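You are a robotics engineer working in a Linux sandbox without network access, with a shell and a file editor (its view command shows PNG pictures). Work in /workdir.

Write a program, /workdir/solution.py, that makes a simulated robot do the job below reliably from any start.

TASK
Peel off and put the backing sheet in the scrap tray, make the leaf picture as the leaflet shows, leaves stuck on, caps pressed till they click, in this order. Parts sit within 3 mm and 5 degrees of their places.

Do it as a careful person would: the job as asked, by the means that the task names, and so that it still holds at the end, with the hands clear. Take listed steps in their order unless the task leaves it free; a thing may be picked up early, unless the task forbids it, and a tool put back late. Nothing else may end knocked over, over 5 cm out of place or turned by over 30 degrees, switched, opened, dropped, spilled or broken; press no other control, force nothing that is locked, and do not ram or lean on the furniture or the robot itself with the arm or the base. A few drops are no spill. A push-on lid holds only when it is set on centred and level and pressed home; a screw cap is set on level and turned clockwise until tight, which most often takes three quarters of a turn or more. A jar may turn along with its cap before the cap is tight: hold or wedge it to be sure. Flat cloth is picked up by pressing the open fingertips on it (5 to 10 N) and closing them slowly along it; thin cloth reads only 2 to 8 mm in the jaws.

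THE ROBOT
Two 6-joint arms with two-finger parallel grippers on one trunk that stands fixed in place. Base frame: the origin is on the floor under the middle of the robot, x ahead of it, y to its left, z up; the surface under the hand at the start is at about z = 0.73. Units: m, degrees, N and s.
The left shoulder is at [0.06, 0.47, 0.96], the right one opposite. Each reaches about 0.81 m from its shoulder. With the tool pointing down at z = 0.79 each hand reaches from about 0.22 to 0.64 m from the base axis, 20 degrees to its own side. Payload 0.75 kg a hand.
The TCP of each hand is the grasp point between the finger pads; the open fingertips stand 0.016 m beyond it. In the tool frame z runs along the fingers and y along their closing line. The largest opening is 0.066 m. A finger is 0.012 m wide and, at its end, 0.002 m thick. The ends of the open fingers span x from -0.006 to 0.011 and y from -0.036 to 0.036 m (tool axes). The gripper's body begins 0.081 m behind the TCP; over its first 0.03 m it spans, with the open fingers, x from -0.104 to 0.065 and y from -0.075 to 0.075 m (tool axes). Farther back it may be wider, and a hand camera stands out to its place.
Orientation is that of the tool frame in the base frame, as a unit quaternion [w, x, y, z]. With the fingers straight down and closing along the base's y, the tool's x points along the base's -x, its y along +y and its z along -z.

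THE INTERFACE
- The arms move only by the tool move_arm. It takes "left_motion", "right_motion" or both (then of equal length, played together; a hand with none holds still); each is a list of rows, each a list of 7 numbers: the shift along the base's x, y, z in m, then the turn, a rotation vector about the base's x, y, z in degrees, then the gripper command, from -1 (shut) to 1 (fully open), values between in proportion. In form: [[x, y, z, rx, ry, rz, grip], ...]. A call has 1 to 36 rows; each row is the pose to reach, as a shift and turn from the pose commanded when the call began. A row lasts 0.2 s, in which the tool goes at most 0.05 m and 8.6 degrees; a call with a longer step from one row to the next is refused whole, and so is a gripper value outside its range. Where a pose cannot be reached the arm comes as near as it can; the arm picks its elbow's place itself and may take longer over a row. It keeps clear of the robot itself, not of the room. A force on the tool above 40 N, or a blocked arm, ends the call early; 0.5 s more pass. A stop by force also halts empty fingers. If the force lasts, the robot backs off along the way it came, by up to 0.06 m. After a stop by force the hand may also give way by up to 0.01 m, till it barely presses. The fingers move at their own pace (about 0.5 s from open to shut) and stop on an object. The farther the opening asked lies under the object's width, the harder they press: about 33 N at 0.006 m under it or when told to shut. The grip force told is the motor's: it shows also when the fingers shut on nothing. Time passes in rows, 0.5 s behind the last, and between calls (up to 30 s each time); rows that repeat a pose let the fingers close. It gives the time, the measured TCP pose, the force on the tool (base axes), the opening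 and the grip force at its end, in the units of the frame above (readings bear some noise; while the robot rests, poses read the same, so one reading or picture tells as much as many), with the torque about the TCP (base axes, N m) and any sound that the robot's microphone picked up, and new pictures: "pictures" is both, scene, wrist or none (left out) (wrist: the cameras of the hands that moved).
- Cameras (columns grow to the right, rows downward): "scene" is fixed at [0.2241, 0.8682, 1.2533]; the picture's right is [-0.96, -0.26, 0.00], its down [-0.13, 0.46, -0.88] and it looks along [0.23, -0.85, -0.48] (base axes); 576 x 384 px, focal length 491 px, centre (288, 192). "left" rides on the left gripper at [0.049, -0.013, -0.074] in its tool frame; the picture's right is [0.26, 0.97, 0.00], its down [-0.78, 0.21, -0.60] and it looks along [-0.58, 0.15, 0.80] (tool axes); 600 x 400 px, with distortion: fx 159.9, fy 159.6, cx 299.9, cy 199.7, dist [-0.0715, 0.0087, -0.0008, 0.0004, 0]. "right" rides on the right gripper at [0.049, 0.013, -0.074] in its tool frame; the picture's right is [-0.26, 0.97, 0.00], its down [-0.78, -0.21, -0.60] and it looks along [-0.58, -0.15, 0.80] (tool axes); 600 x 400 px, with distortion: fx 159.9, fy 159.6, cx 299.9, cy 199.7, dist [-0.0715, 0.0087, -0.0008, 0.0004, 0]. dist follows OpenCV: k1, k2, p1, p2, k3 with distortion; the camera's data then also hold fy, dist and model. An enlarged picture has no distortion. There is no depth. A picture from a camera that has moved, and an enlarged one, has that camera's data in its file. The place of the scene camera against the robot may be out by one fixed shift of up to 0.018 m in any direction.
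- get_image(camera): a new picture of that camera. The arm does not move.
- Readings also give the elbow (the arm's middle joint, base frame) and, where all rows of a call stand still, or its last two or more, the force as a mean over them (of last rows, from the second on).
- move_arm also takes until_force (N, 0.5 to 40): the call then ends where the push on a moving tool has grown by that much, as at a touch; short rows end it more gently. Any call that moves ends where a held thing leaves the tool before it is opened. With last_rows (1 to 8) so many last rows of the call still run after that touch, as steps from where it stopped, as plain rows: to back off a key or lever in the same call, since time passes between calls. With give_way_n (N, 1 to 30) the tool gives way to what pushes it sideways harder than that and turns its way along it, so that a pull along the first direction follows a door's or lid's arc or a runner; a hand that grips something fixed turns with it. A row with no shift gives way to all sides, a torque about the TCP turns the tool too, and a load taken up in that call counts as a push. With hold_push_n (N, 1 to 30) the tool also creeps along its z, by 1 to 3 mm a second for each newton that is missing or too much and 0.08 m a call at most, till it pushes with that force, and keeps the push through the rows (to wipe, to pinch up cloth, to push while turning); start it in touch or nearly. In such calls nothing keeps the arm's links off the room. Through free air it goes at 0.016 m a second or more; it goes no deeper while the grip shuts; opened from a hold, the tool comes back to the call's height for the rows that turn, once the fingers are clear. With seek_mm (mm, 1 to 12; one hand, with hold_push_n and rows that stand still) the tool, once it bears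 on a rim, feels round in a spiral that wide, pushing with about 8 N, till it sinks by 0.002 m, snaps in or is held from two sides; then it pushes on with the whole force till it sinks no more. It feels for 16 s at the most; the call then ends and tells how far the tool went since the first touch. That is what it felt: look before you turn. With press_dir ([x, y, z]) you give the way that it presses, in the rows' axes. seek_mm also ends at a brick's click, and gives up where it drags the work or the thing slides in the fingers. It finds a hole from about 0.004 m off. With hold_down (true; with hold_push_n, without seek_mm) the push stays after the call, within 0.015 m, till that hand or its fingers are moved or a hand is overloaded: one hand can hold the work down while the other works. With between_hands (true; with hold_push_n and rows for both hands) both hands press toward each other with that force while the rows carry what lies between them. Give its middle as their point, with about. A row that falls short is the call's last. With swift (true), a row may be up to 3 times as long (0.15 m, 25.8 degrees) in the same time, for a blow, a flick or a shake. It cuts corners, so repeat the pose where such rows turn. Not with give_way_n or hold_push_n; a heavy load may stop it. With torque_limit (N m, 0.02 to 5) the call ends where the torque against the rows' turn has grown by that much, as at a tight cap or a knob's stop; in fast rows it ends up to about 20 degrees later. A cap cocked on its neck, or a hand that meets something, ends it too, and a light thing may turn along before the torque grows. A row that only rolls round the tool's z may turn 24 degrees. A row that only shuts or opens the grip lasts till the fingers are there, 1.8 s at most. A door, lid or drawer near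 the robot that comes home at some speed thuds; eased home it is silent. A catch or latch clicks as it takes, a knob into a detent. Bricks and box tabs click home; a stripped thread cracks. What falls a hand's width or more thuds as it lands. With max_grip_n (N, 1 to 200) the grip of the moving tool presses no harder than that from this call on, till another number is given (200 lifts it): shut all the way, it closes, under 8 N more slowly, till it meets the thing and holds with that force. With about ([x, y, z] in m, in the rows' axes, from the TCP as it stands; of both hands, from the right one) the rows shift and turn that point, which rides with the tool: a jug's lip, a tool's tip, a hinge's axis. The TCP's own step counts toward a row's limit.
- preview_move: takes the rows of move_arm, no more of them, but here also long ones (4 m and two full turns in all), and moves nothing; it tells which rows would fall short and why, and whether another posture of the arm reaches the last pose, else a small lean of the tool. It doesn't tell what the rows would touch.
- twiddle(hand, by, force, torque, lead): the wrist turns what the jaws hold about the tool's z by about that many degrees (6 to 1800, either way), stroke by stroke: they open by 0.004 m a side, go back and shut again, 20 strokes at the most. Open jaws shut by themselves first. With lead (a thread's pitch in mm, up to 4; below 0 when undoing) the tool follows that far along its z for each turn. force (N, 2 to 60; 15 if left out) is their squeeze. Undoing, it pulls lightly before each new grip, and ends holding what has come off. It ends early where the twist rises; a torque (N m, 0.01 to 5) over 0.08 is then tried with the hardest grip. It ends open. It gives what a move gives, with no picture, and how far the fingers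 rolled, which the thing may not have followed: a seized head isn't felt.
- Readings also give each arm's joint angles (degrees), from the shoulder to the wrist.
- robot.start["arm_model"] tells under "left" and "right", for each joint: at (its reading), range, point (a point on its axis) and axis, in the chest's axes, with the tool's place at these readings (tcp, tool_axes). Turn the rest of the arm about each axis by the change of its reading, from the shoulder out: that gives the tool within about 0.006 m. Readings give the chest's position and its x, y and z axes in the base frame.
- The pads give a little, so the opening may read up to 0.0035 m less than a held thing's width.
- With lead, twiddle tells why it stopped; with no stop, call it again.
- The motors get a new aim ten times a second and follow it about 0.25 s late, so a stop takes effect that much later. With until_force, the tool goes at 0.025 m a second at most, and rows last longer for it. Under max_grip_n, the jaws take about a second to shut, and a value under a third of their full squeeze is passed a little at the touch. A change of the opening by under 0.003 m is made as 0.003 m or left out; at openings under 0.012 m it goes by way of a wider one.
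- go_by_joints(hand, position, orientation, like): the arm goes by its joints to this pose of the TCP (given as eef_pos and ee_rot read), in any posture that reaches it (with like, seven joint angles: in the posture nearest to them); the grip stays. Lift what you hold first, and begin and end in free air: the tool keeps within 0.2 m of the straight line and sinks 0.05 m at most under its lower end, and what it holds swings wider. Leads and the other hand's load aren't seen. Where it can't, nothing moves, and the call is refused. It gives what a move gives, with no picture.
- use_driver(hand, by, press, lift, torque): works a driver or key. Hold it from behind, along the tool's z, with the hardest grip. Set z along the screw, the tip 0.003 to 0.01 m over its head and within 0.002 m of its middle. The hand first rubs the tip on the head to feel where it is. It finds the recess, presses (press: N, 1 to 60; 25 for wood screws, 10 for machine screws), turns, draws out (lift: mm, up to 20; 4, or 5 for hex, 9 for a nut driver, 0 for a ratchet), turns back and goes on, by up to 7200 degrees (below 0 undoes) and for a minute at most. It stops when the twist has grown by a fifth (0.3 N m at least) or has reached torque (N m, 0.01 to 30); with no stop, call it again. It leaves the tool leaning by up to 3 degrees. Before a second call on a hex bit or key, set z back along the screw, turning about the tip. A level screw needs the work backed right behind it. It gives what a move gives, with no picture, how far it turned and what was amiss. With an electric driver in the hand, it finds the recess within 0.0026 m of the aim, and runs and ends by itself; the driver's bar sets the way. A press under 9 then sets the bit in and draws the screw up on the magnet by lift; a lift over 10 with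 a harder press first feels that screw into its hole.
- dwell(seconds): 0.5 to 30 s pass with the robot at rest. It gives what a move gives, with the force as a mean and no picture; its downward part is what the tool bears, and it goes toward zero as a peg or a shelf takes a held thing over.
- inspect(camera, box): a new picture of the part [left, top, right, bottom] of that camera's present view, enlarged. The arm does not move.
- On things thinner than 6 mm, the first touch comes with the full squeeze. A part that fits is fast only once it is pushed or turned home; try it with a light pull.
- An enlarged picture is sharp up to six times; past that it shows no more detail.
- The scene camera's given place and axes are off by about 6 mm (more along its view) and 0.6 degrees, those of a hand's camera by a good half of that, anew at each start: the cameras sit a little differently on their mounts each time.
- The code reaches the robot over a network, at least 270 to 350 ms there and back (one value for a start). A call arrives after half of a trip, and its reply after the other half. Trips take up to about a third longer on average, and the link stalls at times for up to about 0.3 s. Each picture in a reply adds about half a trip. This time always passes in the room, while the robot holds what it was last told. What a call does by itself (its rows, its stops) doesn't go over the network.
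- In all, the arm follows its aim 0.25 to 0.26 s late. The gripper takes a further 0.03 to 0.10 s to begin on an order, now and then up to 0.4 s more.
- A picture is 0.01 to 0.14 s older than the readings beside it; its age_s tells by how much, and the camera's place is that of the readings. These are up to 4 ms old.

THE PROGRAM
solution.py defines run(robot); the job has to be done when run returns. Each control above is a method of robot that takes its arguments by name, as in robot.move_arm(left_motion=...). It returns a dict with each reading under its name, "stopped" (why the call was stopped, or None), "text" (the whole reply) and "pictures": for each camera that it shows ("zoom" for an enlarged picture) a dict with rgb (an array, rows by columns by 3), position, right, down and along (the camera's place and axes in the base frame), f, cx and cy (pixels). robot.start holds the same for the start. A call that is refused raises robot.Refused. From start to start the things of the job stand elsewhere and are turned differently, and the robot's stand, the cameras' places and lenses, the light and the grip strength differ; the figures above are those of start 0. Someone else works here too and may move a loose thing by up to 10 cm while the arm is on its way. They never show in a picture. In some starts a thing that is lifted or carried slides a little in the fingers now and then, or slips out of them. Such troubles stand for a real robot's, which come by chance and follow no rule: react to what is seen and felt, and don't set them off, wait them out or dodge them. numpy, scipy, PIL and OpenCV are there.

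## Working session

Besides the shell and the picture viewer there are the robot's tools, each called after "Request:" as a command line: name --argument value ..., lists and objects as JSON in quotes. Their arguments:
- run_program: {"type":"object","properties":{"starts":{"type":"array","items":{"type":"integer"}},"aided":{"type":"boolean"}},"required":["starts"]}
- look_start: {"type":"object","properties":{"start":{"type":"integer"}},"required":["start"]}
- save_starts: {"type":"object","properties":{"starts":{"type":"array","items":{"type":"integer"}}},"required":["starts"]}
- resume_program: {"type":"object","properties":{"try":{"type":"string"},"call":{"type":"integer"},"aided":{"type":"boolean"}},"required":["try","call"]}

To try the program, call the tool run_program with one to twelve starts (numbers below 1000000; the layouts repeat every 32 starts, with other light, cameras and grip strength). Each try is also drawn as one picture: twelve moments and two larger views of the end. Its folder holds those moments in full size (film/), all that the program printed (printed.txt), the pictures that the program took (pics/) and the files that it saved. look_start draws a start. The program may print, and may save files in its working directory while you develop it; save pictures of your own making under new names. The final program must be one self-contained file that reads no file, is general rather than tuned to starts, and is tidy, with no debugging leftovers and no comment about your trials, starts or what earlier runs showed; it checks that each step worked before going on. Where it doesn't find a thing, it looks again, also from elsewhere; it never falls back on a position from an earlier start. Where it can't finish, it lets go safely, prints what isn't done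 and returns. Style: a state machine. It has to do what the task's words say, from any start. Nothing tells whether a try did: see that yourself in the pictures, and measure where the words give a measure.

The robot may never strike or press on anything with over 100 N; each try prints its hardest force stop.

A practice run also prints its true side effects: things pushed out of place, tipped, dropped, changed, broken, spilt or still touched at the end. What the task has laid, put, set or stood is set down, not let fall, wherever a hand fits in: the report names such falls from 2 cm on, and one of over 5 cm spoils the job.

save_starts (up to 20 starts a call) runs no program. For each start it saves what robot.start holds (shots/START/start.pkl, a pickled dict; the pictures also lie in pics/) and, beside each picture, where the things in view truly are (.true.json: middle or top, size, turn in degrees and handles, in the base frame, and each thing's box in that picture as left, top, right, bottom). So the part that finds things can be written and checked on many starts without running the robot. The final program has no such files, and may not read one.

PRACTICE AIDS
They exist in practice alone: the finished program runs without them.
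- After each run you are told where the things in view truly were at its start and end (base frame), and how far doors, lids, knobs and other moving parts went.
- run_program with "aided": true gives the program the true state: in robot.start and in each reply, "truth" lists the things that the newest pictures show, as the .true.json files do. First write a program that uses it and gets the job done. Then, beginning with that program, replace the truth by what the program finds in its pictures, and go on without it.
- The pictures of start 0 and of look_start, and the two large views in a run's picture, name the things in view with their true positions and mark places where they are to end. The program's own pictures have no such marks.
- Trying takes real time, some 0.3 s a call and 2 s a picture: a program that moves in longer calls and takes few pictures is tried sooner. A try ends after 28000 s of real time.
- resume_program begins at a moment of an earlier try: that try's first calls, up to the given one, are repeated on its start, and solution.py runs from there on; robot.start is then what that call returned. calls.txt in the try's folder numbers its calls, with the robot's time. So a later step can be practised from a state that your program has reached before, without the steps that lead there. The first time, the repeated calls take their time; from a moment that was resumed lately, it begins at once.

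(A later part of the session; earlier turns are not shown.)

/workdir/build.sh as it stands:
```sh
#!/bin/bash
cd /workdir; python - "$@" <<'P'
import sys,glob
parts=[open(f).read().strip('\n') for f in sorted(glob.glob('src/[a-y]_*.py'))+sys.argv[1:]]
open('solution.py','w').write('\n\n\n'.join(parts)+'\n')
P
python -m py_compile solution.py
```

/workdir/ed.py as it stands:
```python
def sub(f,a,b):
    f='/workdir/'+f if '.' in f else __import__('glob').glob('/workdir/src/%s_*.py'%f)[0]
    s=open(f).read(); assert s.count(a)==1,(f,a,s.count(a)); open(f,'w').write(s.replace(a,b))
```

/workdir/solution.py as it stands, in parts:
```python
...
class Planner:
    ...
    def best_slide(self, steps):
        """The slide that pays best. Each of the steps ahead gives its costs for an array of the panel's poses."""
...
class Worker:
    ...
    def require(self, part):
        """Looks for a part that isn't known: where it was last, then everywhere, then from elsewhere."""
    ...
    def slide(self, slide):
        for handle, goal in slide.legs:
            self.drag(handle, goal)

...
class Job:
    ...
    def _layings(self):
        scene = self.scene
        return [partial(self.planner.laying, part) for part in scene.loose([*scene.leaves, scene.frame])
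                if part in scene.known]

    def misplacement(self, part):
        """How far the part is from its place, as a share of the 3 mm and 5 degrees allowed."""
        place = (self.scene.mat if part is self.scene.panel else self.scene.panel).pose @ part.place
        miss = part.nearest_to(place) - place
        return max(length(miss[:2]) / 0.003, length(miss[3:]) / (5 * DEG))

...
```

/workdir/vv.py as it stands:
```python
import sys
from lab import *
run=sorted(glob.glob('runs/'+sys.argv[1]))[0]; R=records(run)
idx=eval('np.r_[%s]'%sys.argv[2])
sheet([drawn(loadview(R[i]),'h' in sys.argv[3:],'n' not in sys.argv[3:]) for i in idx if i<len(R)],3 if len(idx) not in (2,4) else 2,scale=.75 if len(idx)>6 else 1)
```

```bash
cd /workdir && awk '/^LAY_LEAF/{n++} n>=1 && n<=4' runs/060_start216/out.txt | cut -c1-190 | head -70; echo ......; grep -n -B14 -A3 "cap isn't where" runs/060_start226/out.txt | cut -c1-170 | head -80
```

```text
LAY_LEAF c77 t123.6 
  REACH_FOR c77 t123.6 red leaf right cost 0.55 tilt 42>42 head -15>22 to [39. 39. 12.] y25 l0
      look 23 r [ 1.3 -2.6 -2.7 -0.4 -0.4 -0.1] mat0.57/105 pan0.64/104 fra0.70/160 ora0.46/46 pur0.55/93 red0.74/165 gre0.62/69 scr0.61/39 
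    find red leaf 0.77/90 [-169.   45.   13.] y-12 l0 0.4s
      look 25 r [-0.3  0.4 -1.4  0.1  0.2  0. ] mat0.17/63 pan0.47/145 fra0.71/84 ora0.48/41 pur0.63/65 gre0.66/72 red0.57/159 
      look 27 r [ 0.2  0.1 -0.1  0.1  0.   0.1] mat0.17/41 pan0.52/102 fra0.73/41 pur0.43/30 gre0.65/66 red0.48/147 
    picked gap 0.0488 [-0.2 -0.9  0.1  0.2 -1.  -0.4]
      look 29 r [-0.2  1.1  1.9  0.5 -0.  -0.1] mat0.91/78 pan0.85/86 fra0.77/204 red0.74/67 H[-0.   0.7  0.2 -0.2  0.3  0.5]
      look 31 r [ 0.9 -1.2  0.7 -0.2 -0.2 -0.2] mat0.95/35 pan0.57/77 fra0.72/114 red0.49/65 H[-0.1  0.8  0.2 -0.4  0.3  0.4]
      look 33 r [ 0.   0.5  1.   0.2 -0.   0.2] mat0.84/38 pan0.48/135 pin0.67/30 fra0.73/142 red0.46/163 
    CLOSE
    placed red leaf 0.46 [ 0.4 -1.3  0.3]
      look 36 r [-1.2  1.5  0.6  0.3  0.2  0.5] mat0.94/309 pan0.94/332 fra0.83/291 scr0.62/166 bac0.82/148 red0.72/225 
    VIEW right tilt 17 head 2
    placed red leaf 0.76 [-1.1 -2.   0.2]
!! Setback: the red leaf lies off its place
  BACK_OFF c117 t177.3 
LAY_LEAF c118 t180.4 
  REACH_FOR c118 t180.4 pin left cost 0.11 tilt 18>18 head -49>-49 to [-105.  101.   21.] y-50 l0
      look 38 l [ 0.5 -0.3 -0.6 -0.  -0.1  0.2] mat0.94/63 pan0.65/57 pin0.57/38 fra0.69/166 pur0.52/33 
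      look 40 l [ 0.1  0.2  0.   0.  -0.  -0. ] mat0.94/47 pan0.63/47 pin0.60/39 fra0.68/143 pur0.50/35 
      look 42 l [ 0.5 -0.2  0.4 -0.1 -0.  -0. ] mat0.92/42 pan0.64/27 pin0.63/40 fra0.67/128 pur0.52/29 
      before fingers 0 believed [ 20.2 -19.5   0.    0.    0.   -0. ] hand [426.    0.6 768.1] 
      after fingers [-0.3  0.7  0.2  0.2  0.1  0. ] 0.0041 
      before fingers 0.016 believed [ 1.  -0.6  0.   0.   0.  -0.1] hand [406.5  20.3 768.9] 
      after fingers [-0.4  0.3  0.1  0.   0.1  0.2] 0.0163 
      look 43 l [-0.1  0.1  0.3  0.1  0.1 -0.1] pan0.90/79 fra0.71/272 pur0.59/37 gre0.48/38 
  SLID [ 1.  -1.   0.   0.   0.  -0.3] 
  REACH_FOR c140 t214.2 red leaf right cost 0.53 tilt 42>42 head 22>22 to [21. 58. 12.] y25 l0
      look 45 r [ 0.9  0.2 -0.3 -0.1 -0.2  0.5] mat0.63/118 pan0.52/119 fra0.64/124 red0.05/161 
    find red leaf 0.61/91 [18. 56. 12.] y25 l0 0.2s
!! Setback: the red leaf lies otherwise than it seemed
  BACK_OFF c145 t226.2 
LAY_LEAF c146 t229.4 
  REACH_FOR c146 t229.4 pin left cost 0.05 tilt 6>6 head -49>-49 to [-124.  121.   21.] y-50 l0
      look 47 l [0.5 0.3 0.4 0.  0.  0.1] pan0.80/37 pin0.56/34 fra0.69/214 gre0.36/66 
      look 49 l [ 0.4 -0.2  0.  -0.  -0.1  0. ] pan0.78/36 pin0.53/34 fra0.67/189 gre0.39/50 
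      look 51 l [-0.1  0.5 -0.2  0.3  0.1 -0.1] pin0.58/37 fra0.67/158 gre0.45/47 
      before fingers 0 believed [ 21.5 -20.1   0.    0.    0.    0. ] hand [408.2  19.3 766.5] 
      after fingers [ 0.  -0.1  0.1  0.  -0.   0. ] 0.0041 
      before fingers 0.016 believed [1.2 0.  0.  0.  0.  0. ] hand [387.1  40.3 766.7] 
      after fingers [-0.2  0.1  0.1 -0.  -0.  -0. ] 0.0163 
      look 52 l [-0.3  0.4  0.6  0.2 -0.   0. ] pan0.92/54 fra0.71/317 gre0.42/98 
  SLID [ 0.4  0.5  0.   0.   0.  -0.1] 
  REACH_FOR c165 t259.9 red leaf right cost 0.69 tilt 42>42 head 22>22 to [ 0. 80. 12.] y25 l0
      look 54 r [-0.5  0.4 -0.1  0.1  0.2 -0.3] mat0.95/121 pan0.92/116 fra0.72/145 red0.02/157 
    find red leaf 0.55/87 [-1. 78. 12.] y25 l0 0.3s
!! Setback: the red leaf lies otherwise than it seemed
  BACK_OFF c170 t271.4 
LAY_LEAF c171 t274.6 
  REACH_FOR c171 t274.6 red leaf left cost 0.49 tilt 36>36 head -18>-18 to [ 0. 80. 12.] y25 l0
      look 56 l [-0.6 -2.6  0.8 -0.5 -0.1 -0.6] mat0.95/94 pan0.94/123 fra0.67/205 red0.77/152 
    find red leaf 0.77/85 [-1. 78. 12.] y25 l0 0.9s
      look 58 l [ 1.  -0.3  0.6 -0.3 -0.4  0.2] mat0.91/89 pan0.84/104 fra0.66/165 red0.72/156 
      look 60 l [ 0.1 -0.5  0.2 -0.2 -0.  -0.1] mat0.82/80 pan0.94/88 fra0.63/126 red0.75/151 
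    picked gap 0.0562 [-0.9  0.5  0.6 -0.6 -0.8  0.6]
      look 62 l [ 0.1 -0.2  0.6  0.  -0.   0. ] mat0.97/39 pan0.84/74 pin0.89/16 fra0.70/189 red0.61/73 H[ 0.3 -0.2 -0.1  0.   0.5  0.1]
      look 64 l [ 0.1  0.1  0.1 -0.   0.  -0. ] mat0.95/79 pan0.91/62 fra0.65/144 red0.68/74 H[ 0.3 -0.3 -0.2  0.   0.6  0. ]
      look 66 l [ 0.1 -0.5 -0.1 -0.3 -0.   0.1] mat0.87/59 pan0.62/112 pin0.00/8 fra0.69/177 red0.53/167 
    CLOSE
    placed red leaf 0.16 [-0.5 -0.1  0.2]
      look 69 r [-0.8  0.7  0.1 -0.1  0.2  0.3] mat0.92/123 pan0.93/302 fra0.82/370 ora0.55/49 pur0.55/59 scr0.71/127 bac0.72/70 red0.69/228 
    VIEW right tilt 17 head 1
    placed red leaf 0.34 [-0.9  0.4  0.2]
      look 71 l [ 0.6  0.7  0.6 -0.  -0.3  0.1] mat0.91/83 pan0.90/85 pin0.49/6 fra0.64/149 red0.71/140 
     press 12 [ 0.7 -0.8  1.6  0.3 -0.1 -0.2] [-7.5, 8.7, 18.6]
      look 73 l [-0.5  0.   0.  -0.   0.1 -0. ] mat0.96/58 pan0.87/121 pin0.85/11 fra0.67/178 red0.69/174 
    CLOSE
    placed red leaf 0.13 [-0.4  0.1  0. ]
      look 76 r [-0.5  0.3  0.6 -0.1 -0.1  0.1] mat0.93/123 pan0.93/308 fra0.81/371 ora0.63/45 pur0.57/57 scr0.68/123 bac0.74/70 red0.68/229 
......
248-PRESS_CAP c680 t912.5 
249-  REACH_FOR c680 t912.5 frame left cost 0.33 tilt 30>30 head 1>0 to [-60. -40.  14.] y0 l0
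250-      look 228 l [-0.8 -0.3  0.6 -0.1  0.3  0.2] mat0.96/91 scr0.39/96 bac0.98/52 red0.45/68 gre0.37/85 ora0.61/190 pur0.69/183 fra0.78/143 cap0.59/43 
251-      look 230 l [ 1.  -0.7  0.7 -0.2 -0.4 -0. ] mat0.92/53 scr0.48/47 bac0.97/29 ora0.43/187 pur0.55/183 fra0.88/96 cap0.66/32 
252-      look 232 l [ 0.1 -0.5  0.  -0.1  0.  -0. ] scr0.56/42 bac0.96/26 ora0.35/180 pur0.53/180 fra0.86/79 
253-      before fingers 0 believed [25.4 65.7  0.   0.   0.  -0.1] hand [503.9 106.  765.6] 
254-      after fingers [0.1 0.6 0.3 0.1 0.1 0. ] 0.011 
255-      before fingers 0.022 believed [6.5 8.4 0.  0.  0.  0.8] hand [485.3  48.3 765.8] 
256-      after fingers [-0.4  0.   0.5  0.1  0.1 -0.3] 0.0221 
257-      look 233 l [-0.1 -0.3  1.  -0.4  0.2  0.2] mat0.98/53 scr0.46/61 bac0.91/89 red0.36/45 gre0.55/56 ora0.56/93 pur0.66/85 fra0.90/72 
258-  SLID [7.  8.8 0.  0.  0.  1.2] 
259-  REACH_FOR c701 t943.6 cap right cost 0.74 tilt 36>36 head -90>41 to [  32. -113.   20.] y41 l0
260-      look 235 r [ 1.7  1.7  2.8  0.4 -0.4  0.3] cap0.73/31 scr0.96/50 
261-      nofind cap  2.6s
262:!! Setback: the cap isn't where it was
263-  BACK_OFF c708 t958.9 
264-PRESS_CAP c709 t963.6 
265-      look 237 r [ 0.7  0.2 -2.3 -0.3  0.1  0.1] scr0.67/177 bac0.74/158 ora0.43/35 pur0.53/44 fra0.69/53 
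266-    VIEW right tilt 17 head 20
267-    find cap 0.86/52 [ -87. -370.   -4.] y-0 l0 3.5s
268-  REACH_FOR c718 t972.5 cap right cost 0.70 tilt 36>36 head -90>42 to [  31. -112.   20.] y41 l0
269-      look 239 r [ 0.5  0.9  2.7  0.3 -0.2 -0.2] scr0.95/51 cap0.75/33 
270-      nofind cap  2.7s
271:!! Setback: the cap isn't where it was
272-  BACK_OFF c723 t986.7 
273-PRESS_CAP c724 t991.6 
274-      look 241 r [ 0.  -0.2 -2.1 -0.3  0.2  0.2] scr0.68/176 bac0.75/153 ora0.43/37 pur0.52/41 fra0.65/50 
275-    VIEW right tilt 18 head 20
276-    find cap 0.88/52 [ -87. -370.   -4.] y-0 l0 4.0s
277-  REACH_FOR c733 t1000.4 cap right cost 0.88 tilt 36>36 head -90>42 to [  31. -112.   20.] y41 l0
278-      look 243 r [ 0.3  0.6  2.   0.3 -0.2 -0.2] scr0.94/50 cap0.76/32 
279-      nofind cap  2.4s
280:!! Setback: the cap isn't where it was
281-  BACK_OFF c738 t1014.7 
282-PRESS_CAP c739 t1019.5 
283-      look 245 r [ 0.  -0.3 -2.2 -0.3  0.1  0.1] scr0.67/182 bac0.73/156 ora0.40/33 pur0.52/36 fra0.67/51 
```

```bash
cd /workdir && sed -n 283,305p runs/060_start226/out.txt | cut -c1-170; cat rp2.py; ls runs/060_start226 | grep state | tr '\n' ' '; python vv.py 060_start226 234,235,237,239 h
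```

```text
      look 245 r [ 0.  -0.3 -2.2 -0.3  0.1  0.1] scr0.67/182 bac0.73/156 ora0.40/33 pur0.52/36 fra0.67/51 
    VIEW right tilt 17 head 21
    find cap 0.87/52 [ -87. -370.   -4.] y-0 l0 3.4s
  REACH_FOR c747 t1028.4 cap right cost 0.30 tilt 12>12 head 90>70 to [-138. -330.    5.] y70 l0
      look 247 r [ 0.6 -0.9 -0.2 -0.2 -0.1 -0.1] scr0.51/47 bac0.81/36 fra0.54/33 cap0.66/78 
    find cap 0.77/53 [ -87. -370.   -4.] y-0 l0 1.3s
      look 249 r [-0.  -0.4 -0.2 -0.  -0.1  0.1] scr0.52/50 bac0.81/37 fra0.41/26 cap0.70/82 
      look 251 r [ 0.3 -0.1 -0.  -0.   0.   0. ] scr0.60/44 bac0.84/36 cap0.66/85 
    picked gap 0.014 [-0.9  0.  -0.3  0.1 -0.1  0.3]
      look 253 r [ 0.6  0.6 -0.3  0.2 -0.  -0.1] scr0.37/42 cap0.93/16 H[-0.4 -0.1  0.1  0.   2.8 -0. ]
      look 255 r [-0.1  0.3 -0.3  0.   0.1 -0.1] cap0.84/15 H[-0.5 -0.   0.1  0.   2.9 -0. ]
      look 257 r [ 0.8  0.1 -0.3 -0.  -0.3  0.1] scr0.44/80 
    find cap 0.85/53 [-137. -331.    5.] y-0 l0 1.2s
  REACH_FOR c781 t1076.4 cap right cost 0.61 tilt 36>36 head -60>42 to [  31. -112.   20.] y41 l0
      look 259 r [-1.4 -1.9  2.2 -0.7  0.4  0. ] scr0.74/59 bac0.51/48 cap0.73/84 
    find cap 0.80/54 [-138. -331.    5.] y-0 l0 0.7s
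      look 261 r [-0.1 -0.2 -0.   0.1 -0.2 -0.2] scr0.61/34 bac0.58/26 cap0.66/80 
      look 263 r [ 0.3  0.4 -0.5  0.3 -0.1 -0.1] scr0.54/34 cap0.68/85 
    picked gap 0.014 [-0.  -0.  -0.1 -0.1 -0.9 -0.2]
      look 265 r [ 1.1 -0.9  1.6 -0.3 -0.3  0.2] pin0.62/21 scr0.90/50 bac0.98/34 red0.28/61 gre0.44/85 fra0.69/42 cap0.96/14 H[-0.5 -0.1 -0.4 -0.   1.5  0. ]
      look 267 r [ 0.5 -0.   0.5  0.1 -0.1 -0.1] pin0.45/12 scr0.92/56 bac0.98/40 red0.24/49 gre0.50/78 fra0.80/47 cap0.76/19 H[-0.5 -0.  -0.4 -0.   1.7  0. ]
    sink 11 [ 0.4  0.2 11.1  0.1  0.2  0. ] [ 0.7  1.2  3.2  0.7 -0.6  0. ]
   REPLY 829 1144.1 ['heard: snap']
# replay a debug run offline from one of its saved states:  rp2.py RUN CALL NLOOKS [v]
import sys,gzip
_a=sys.argv[1:]; src=open('rp.py').read().split('JOB=Job(R)')[0]
src=src.replace("start=pickle.load(open('shots/%s/start.pkl'%RUN.split('start')[1],'rb'))","start={}").replace("MOUNT={s:readpose(start,s).inverse()@View(start['pictures'][s]).told for s in SHOULDER}","")
sys.argv=['rp.py',_a[0],'9999']+_a[3:]; exec(src)
class Loader(pickle.Unpickler):
    def persistent_load(self,name): return R if name=='ROBOT' else None if name=='NONE' else eval(name)
JOB=Loader(gzip.open(RUN+'/state_%04d.pkl'%int(_a[1]))).load()
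J=[json.load(open(f+'.json')) for f in files]; last=0; MOUNT={}
for h in JOB.worker.hands:
    last=max([last]+[i for i,j in enumerate(J) if np.allclose(j['position'],h.wide.told.p,atol=1e-6) and np.allclose(j['along'],h.wide.told.R[:,2],atol=2e-4)])
    MOUNT[h.side]=None
import subprocess
st=RUN.split('start')[1]
S0=pickle.load(open('shots/%s/start.pkl'%st,'rb')); MOUNT={s:readpose(S0,s).inverse()@View(S0['pictures'][s]).told for s in SHOULDER}
R.i=last+1; JOB.scene.failed_reaches=getattr(JOB.scene,"failed_reaches",[]); JOB.scene.frame.loosen(JOB.scene.frame.play*("L" in _a))
_l2=Scene.look; N=[0]
def l2(self,*a):
    N[0]+=1
    if N[0]>int(_a[2]): raise Done
    return _l2(self,*a)
Scene.look=l2
Link.clicks=0
_th=Worker.thread
try: JOB.run()
except (Done,AssertionError) as e: print(repr(e))
sheet([v for _,v in VIEWS[-4:]],2,scale=1.4)
state_0038.pkl state_0074.pkl state_0155.pkl state_0215.pkl state_0277.pkl state_0318.pkl state_0359.pkl state_0411.pkl state_0482.pkl state_0572.pkl state_0623.pkl state_0680.pkl state_0709.pkl state_0724.pkl state_0739.pkl state_0834.pkl state_0872.pkl state_0905.pkl 
```

View /tmp/m.png

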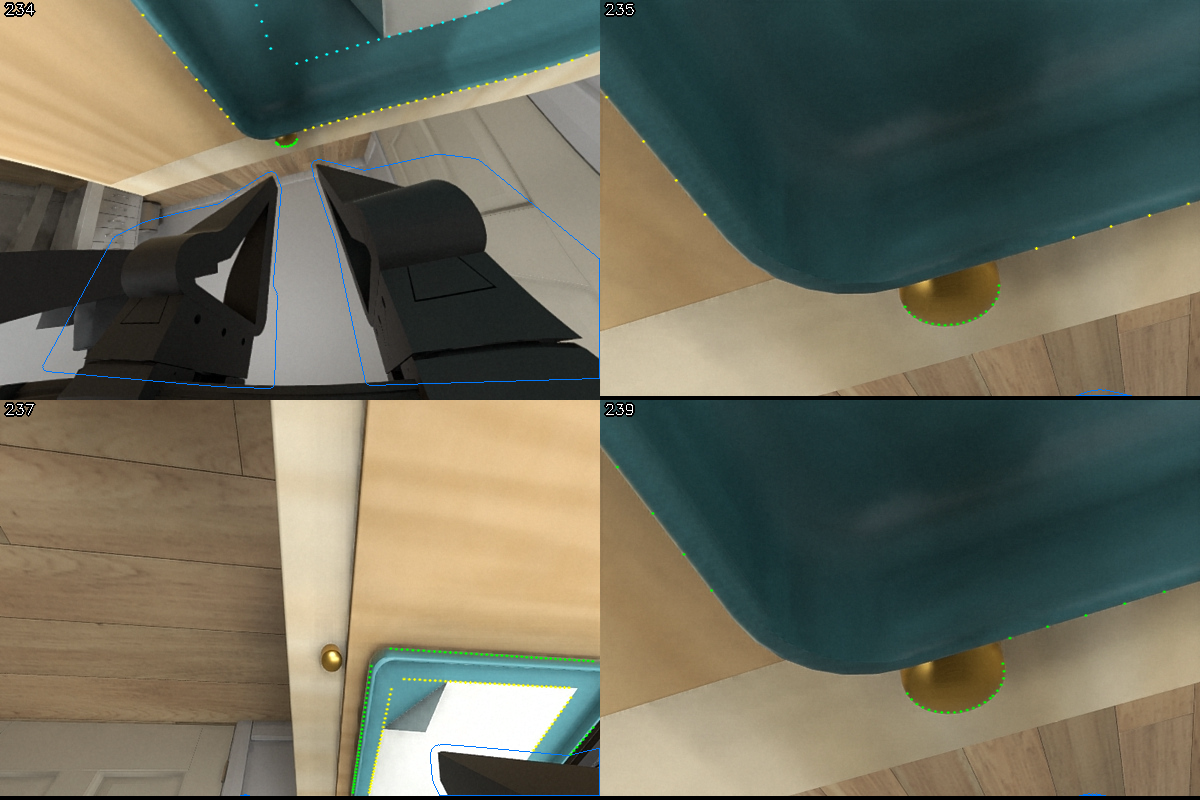

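```bash
cd /workdir && python - <<'P'
from ed import sub
sub('i','''        worker.require(leaf)
        worker.slide(planner.best_slide(self._layings()))
        worker.set_down''','''        worker.require(leaf)
        if self.misplacement(leaf) > 3:
            worker.slide(planner.best_slide(self._layings()))
        worker.set_down''')
sub('i','min(0.42 + 0.07 * self.tries[leaf], 0.85)','min(0.47 + 0.06 * self.tries[leaf], 0.8)')
P
./build.sh && awk 'length>120' solution.py | wc -l && sed -n '/def lay_leaf/,/def lay_frame/p' solution.py && grep -n -i -E "dbg|debug|truth|pickle|imwrite|TODO" solution.py
```

```text
0
    def lay_leaf(self):
        worker, scene, planner = self.worker, self.scene, self.planner
        leaves = scene.loose(scene.leaves)
        if not leaves:
            return State.FRAME
        leaf = leaves[0]
        worker.require(leaf)
        if self.misplacement(leaf) > 3:
            worker.slide(planner.best_slide(self._layings()))
        worker.set_down(worker.fetch(leaf, scene.panel, leaf.place))
        self.tries[leaf] += 1
        hand, over = worker.hand, worker.hand.pose
        self._check_leaf(leaf, min(0.47 + 0.06 * self.tries[leaf], 0.8))
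        worker.use(hand)
        worker.travel(over)
        worker.look_at_panel(leaf.surroundings())
        self._stick(leaf)
        self._check_leaf(leaf, 0.9)
        leaf.put(leaf.pose, leaf.spread, scene.panel)
        return State.LEAVES

    def _layings(self):
        scene = self.scene
        return [partial(self.planner.laying, part) for part in scene.loose([*scene.leaves, scene.frame])
                if part in scene.known]

    def misplacement(self, part):
        """How far the part is from its place, as a share of the 3 mm and 5 degrees allowed."""
        place = (self.scene.mat if part is self.scene.panel else self.scene.panel).pose @ part.place
        miss = part.nearest_to(place) - place
        return max(length(miss[:2]) / 0.003, length(miss[3:]) / (5 * DEG))

    def _check_leaf(self, leaf, allowance):
        """Looks at the leaf from near by, and measures it from above, where errors of height count for little."""
        worker, scene = self.worker, self.scene
        scene.note(leaf, leaf.pose.levelled(scene.panel.top + leaf.thick), lying(0.0015, 3 * DEG))
        worker.look_at_panel(leaf.surroundings())
        if leaf.match < 0.3:
            scene.forget(leaf)
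            raise Setback(f"the {leaf.name} doesn't show at its place")
        leaf.loosen(lying(0.0015, 1 * DEG))
        scene.loosen_panel(0.001, 0.5 * DEG)
        worker.view(scene.panel.pose.p, 0.22, 20 * DEG, scene.panel.surroundings(), leaf.surroundings())
        if self.misplacement(leaf) > allowance:
            raise Setback(f"the {leaf.name} lies off its place")

    def _stick(self, leaf):
        """Presses the leaf onto the glue with the shut fingertips."""
        hand = self.worker.hand
        hand.open_to(0)
        top = pads_at(leaf.pose.p, heading_of(hand.pose), tilt_of(hand.pose), 0.0001)
        hand.move(top.raised(0.005))
        hand.settle(top.raised(0.003), across=0.002, height=0.0015, angle=3 * DEG)
        hand.press(top.raised(-0.0005), FINGER_TIP, 12)
        hand.link.call("dwell", seconds=1.5)
        hand.relax()
        hand.move(top.raised(0.025))
        hand.open_to(OPENING)

    def lay_frame(self):
```

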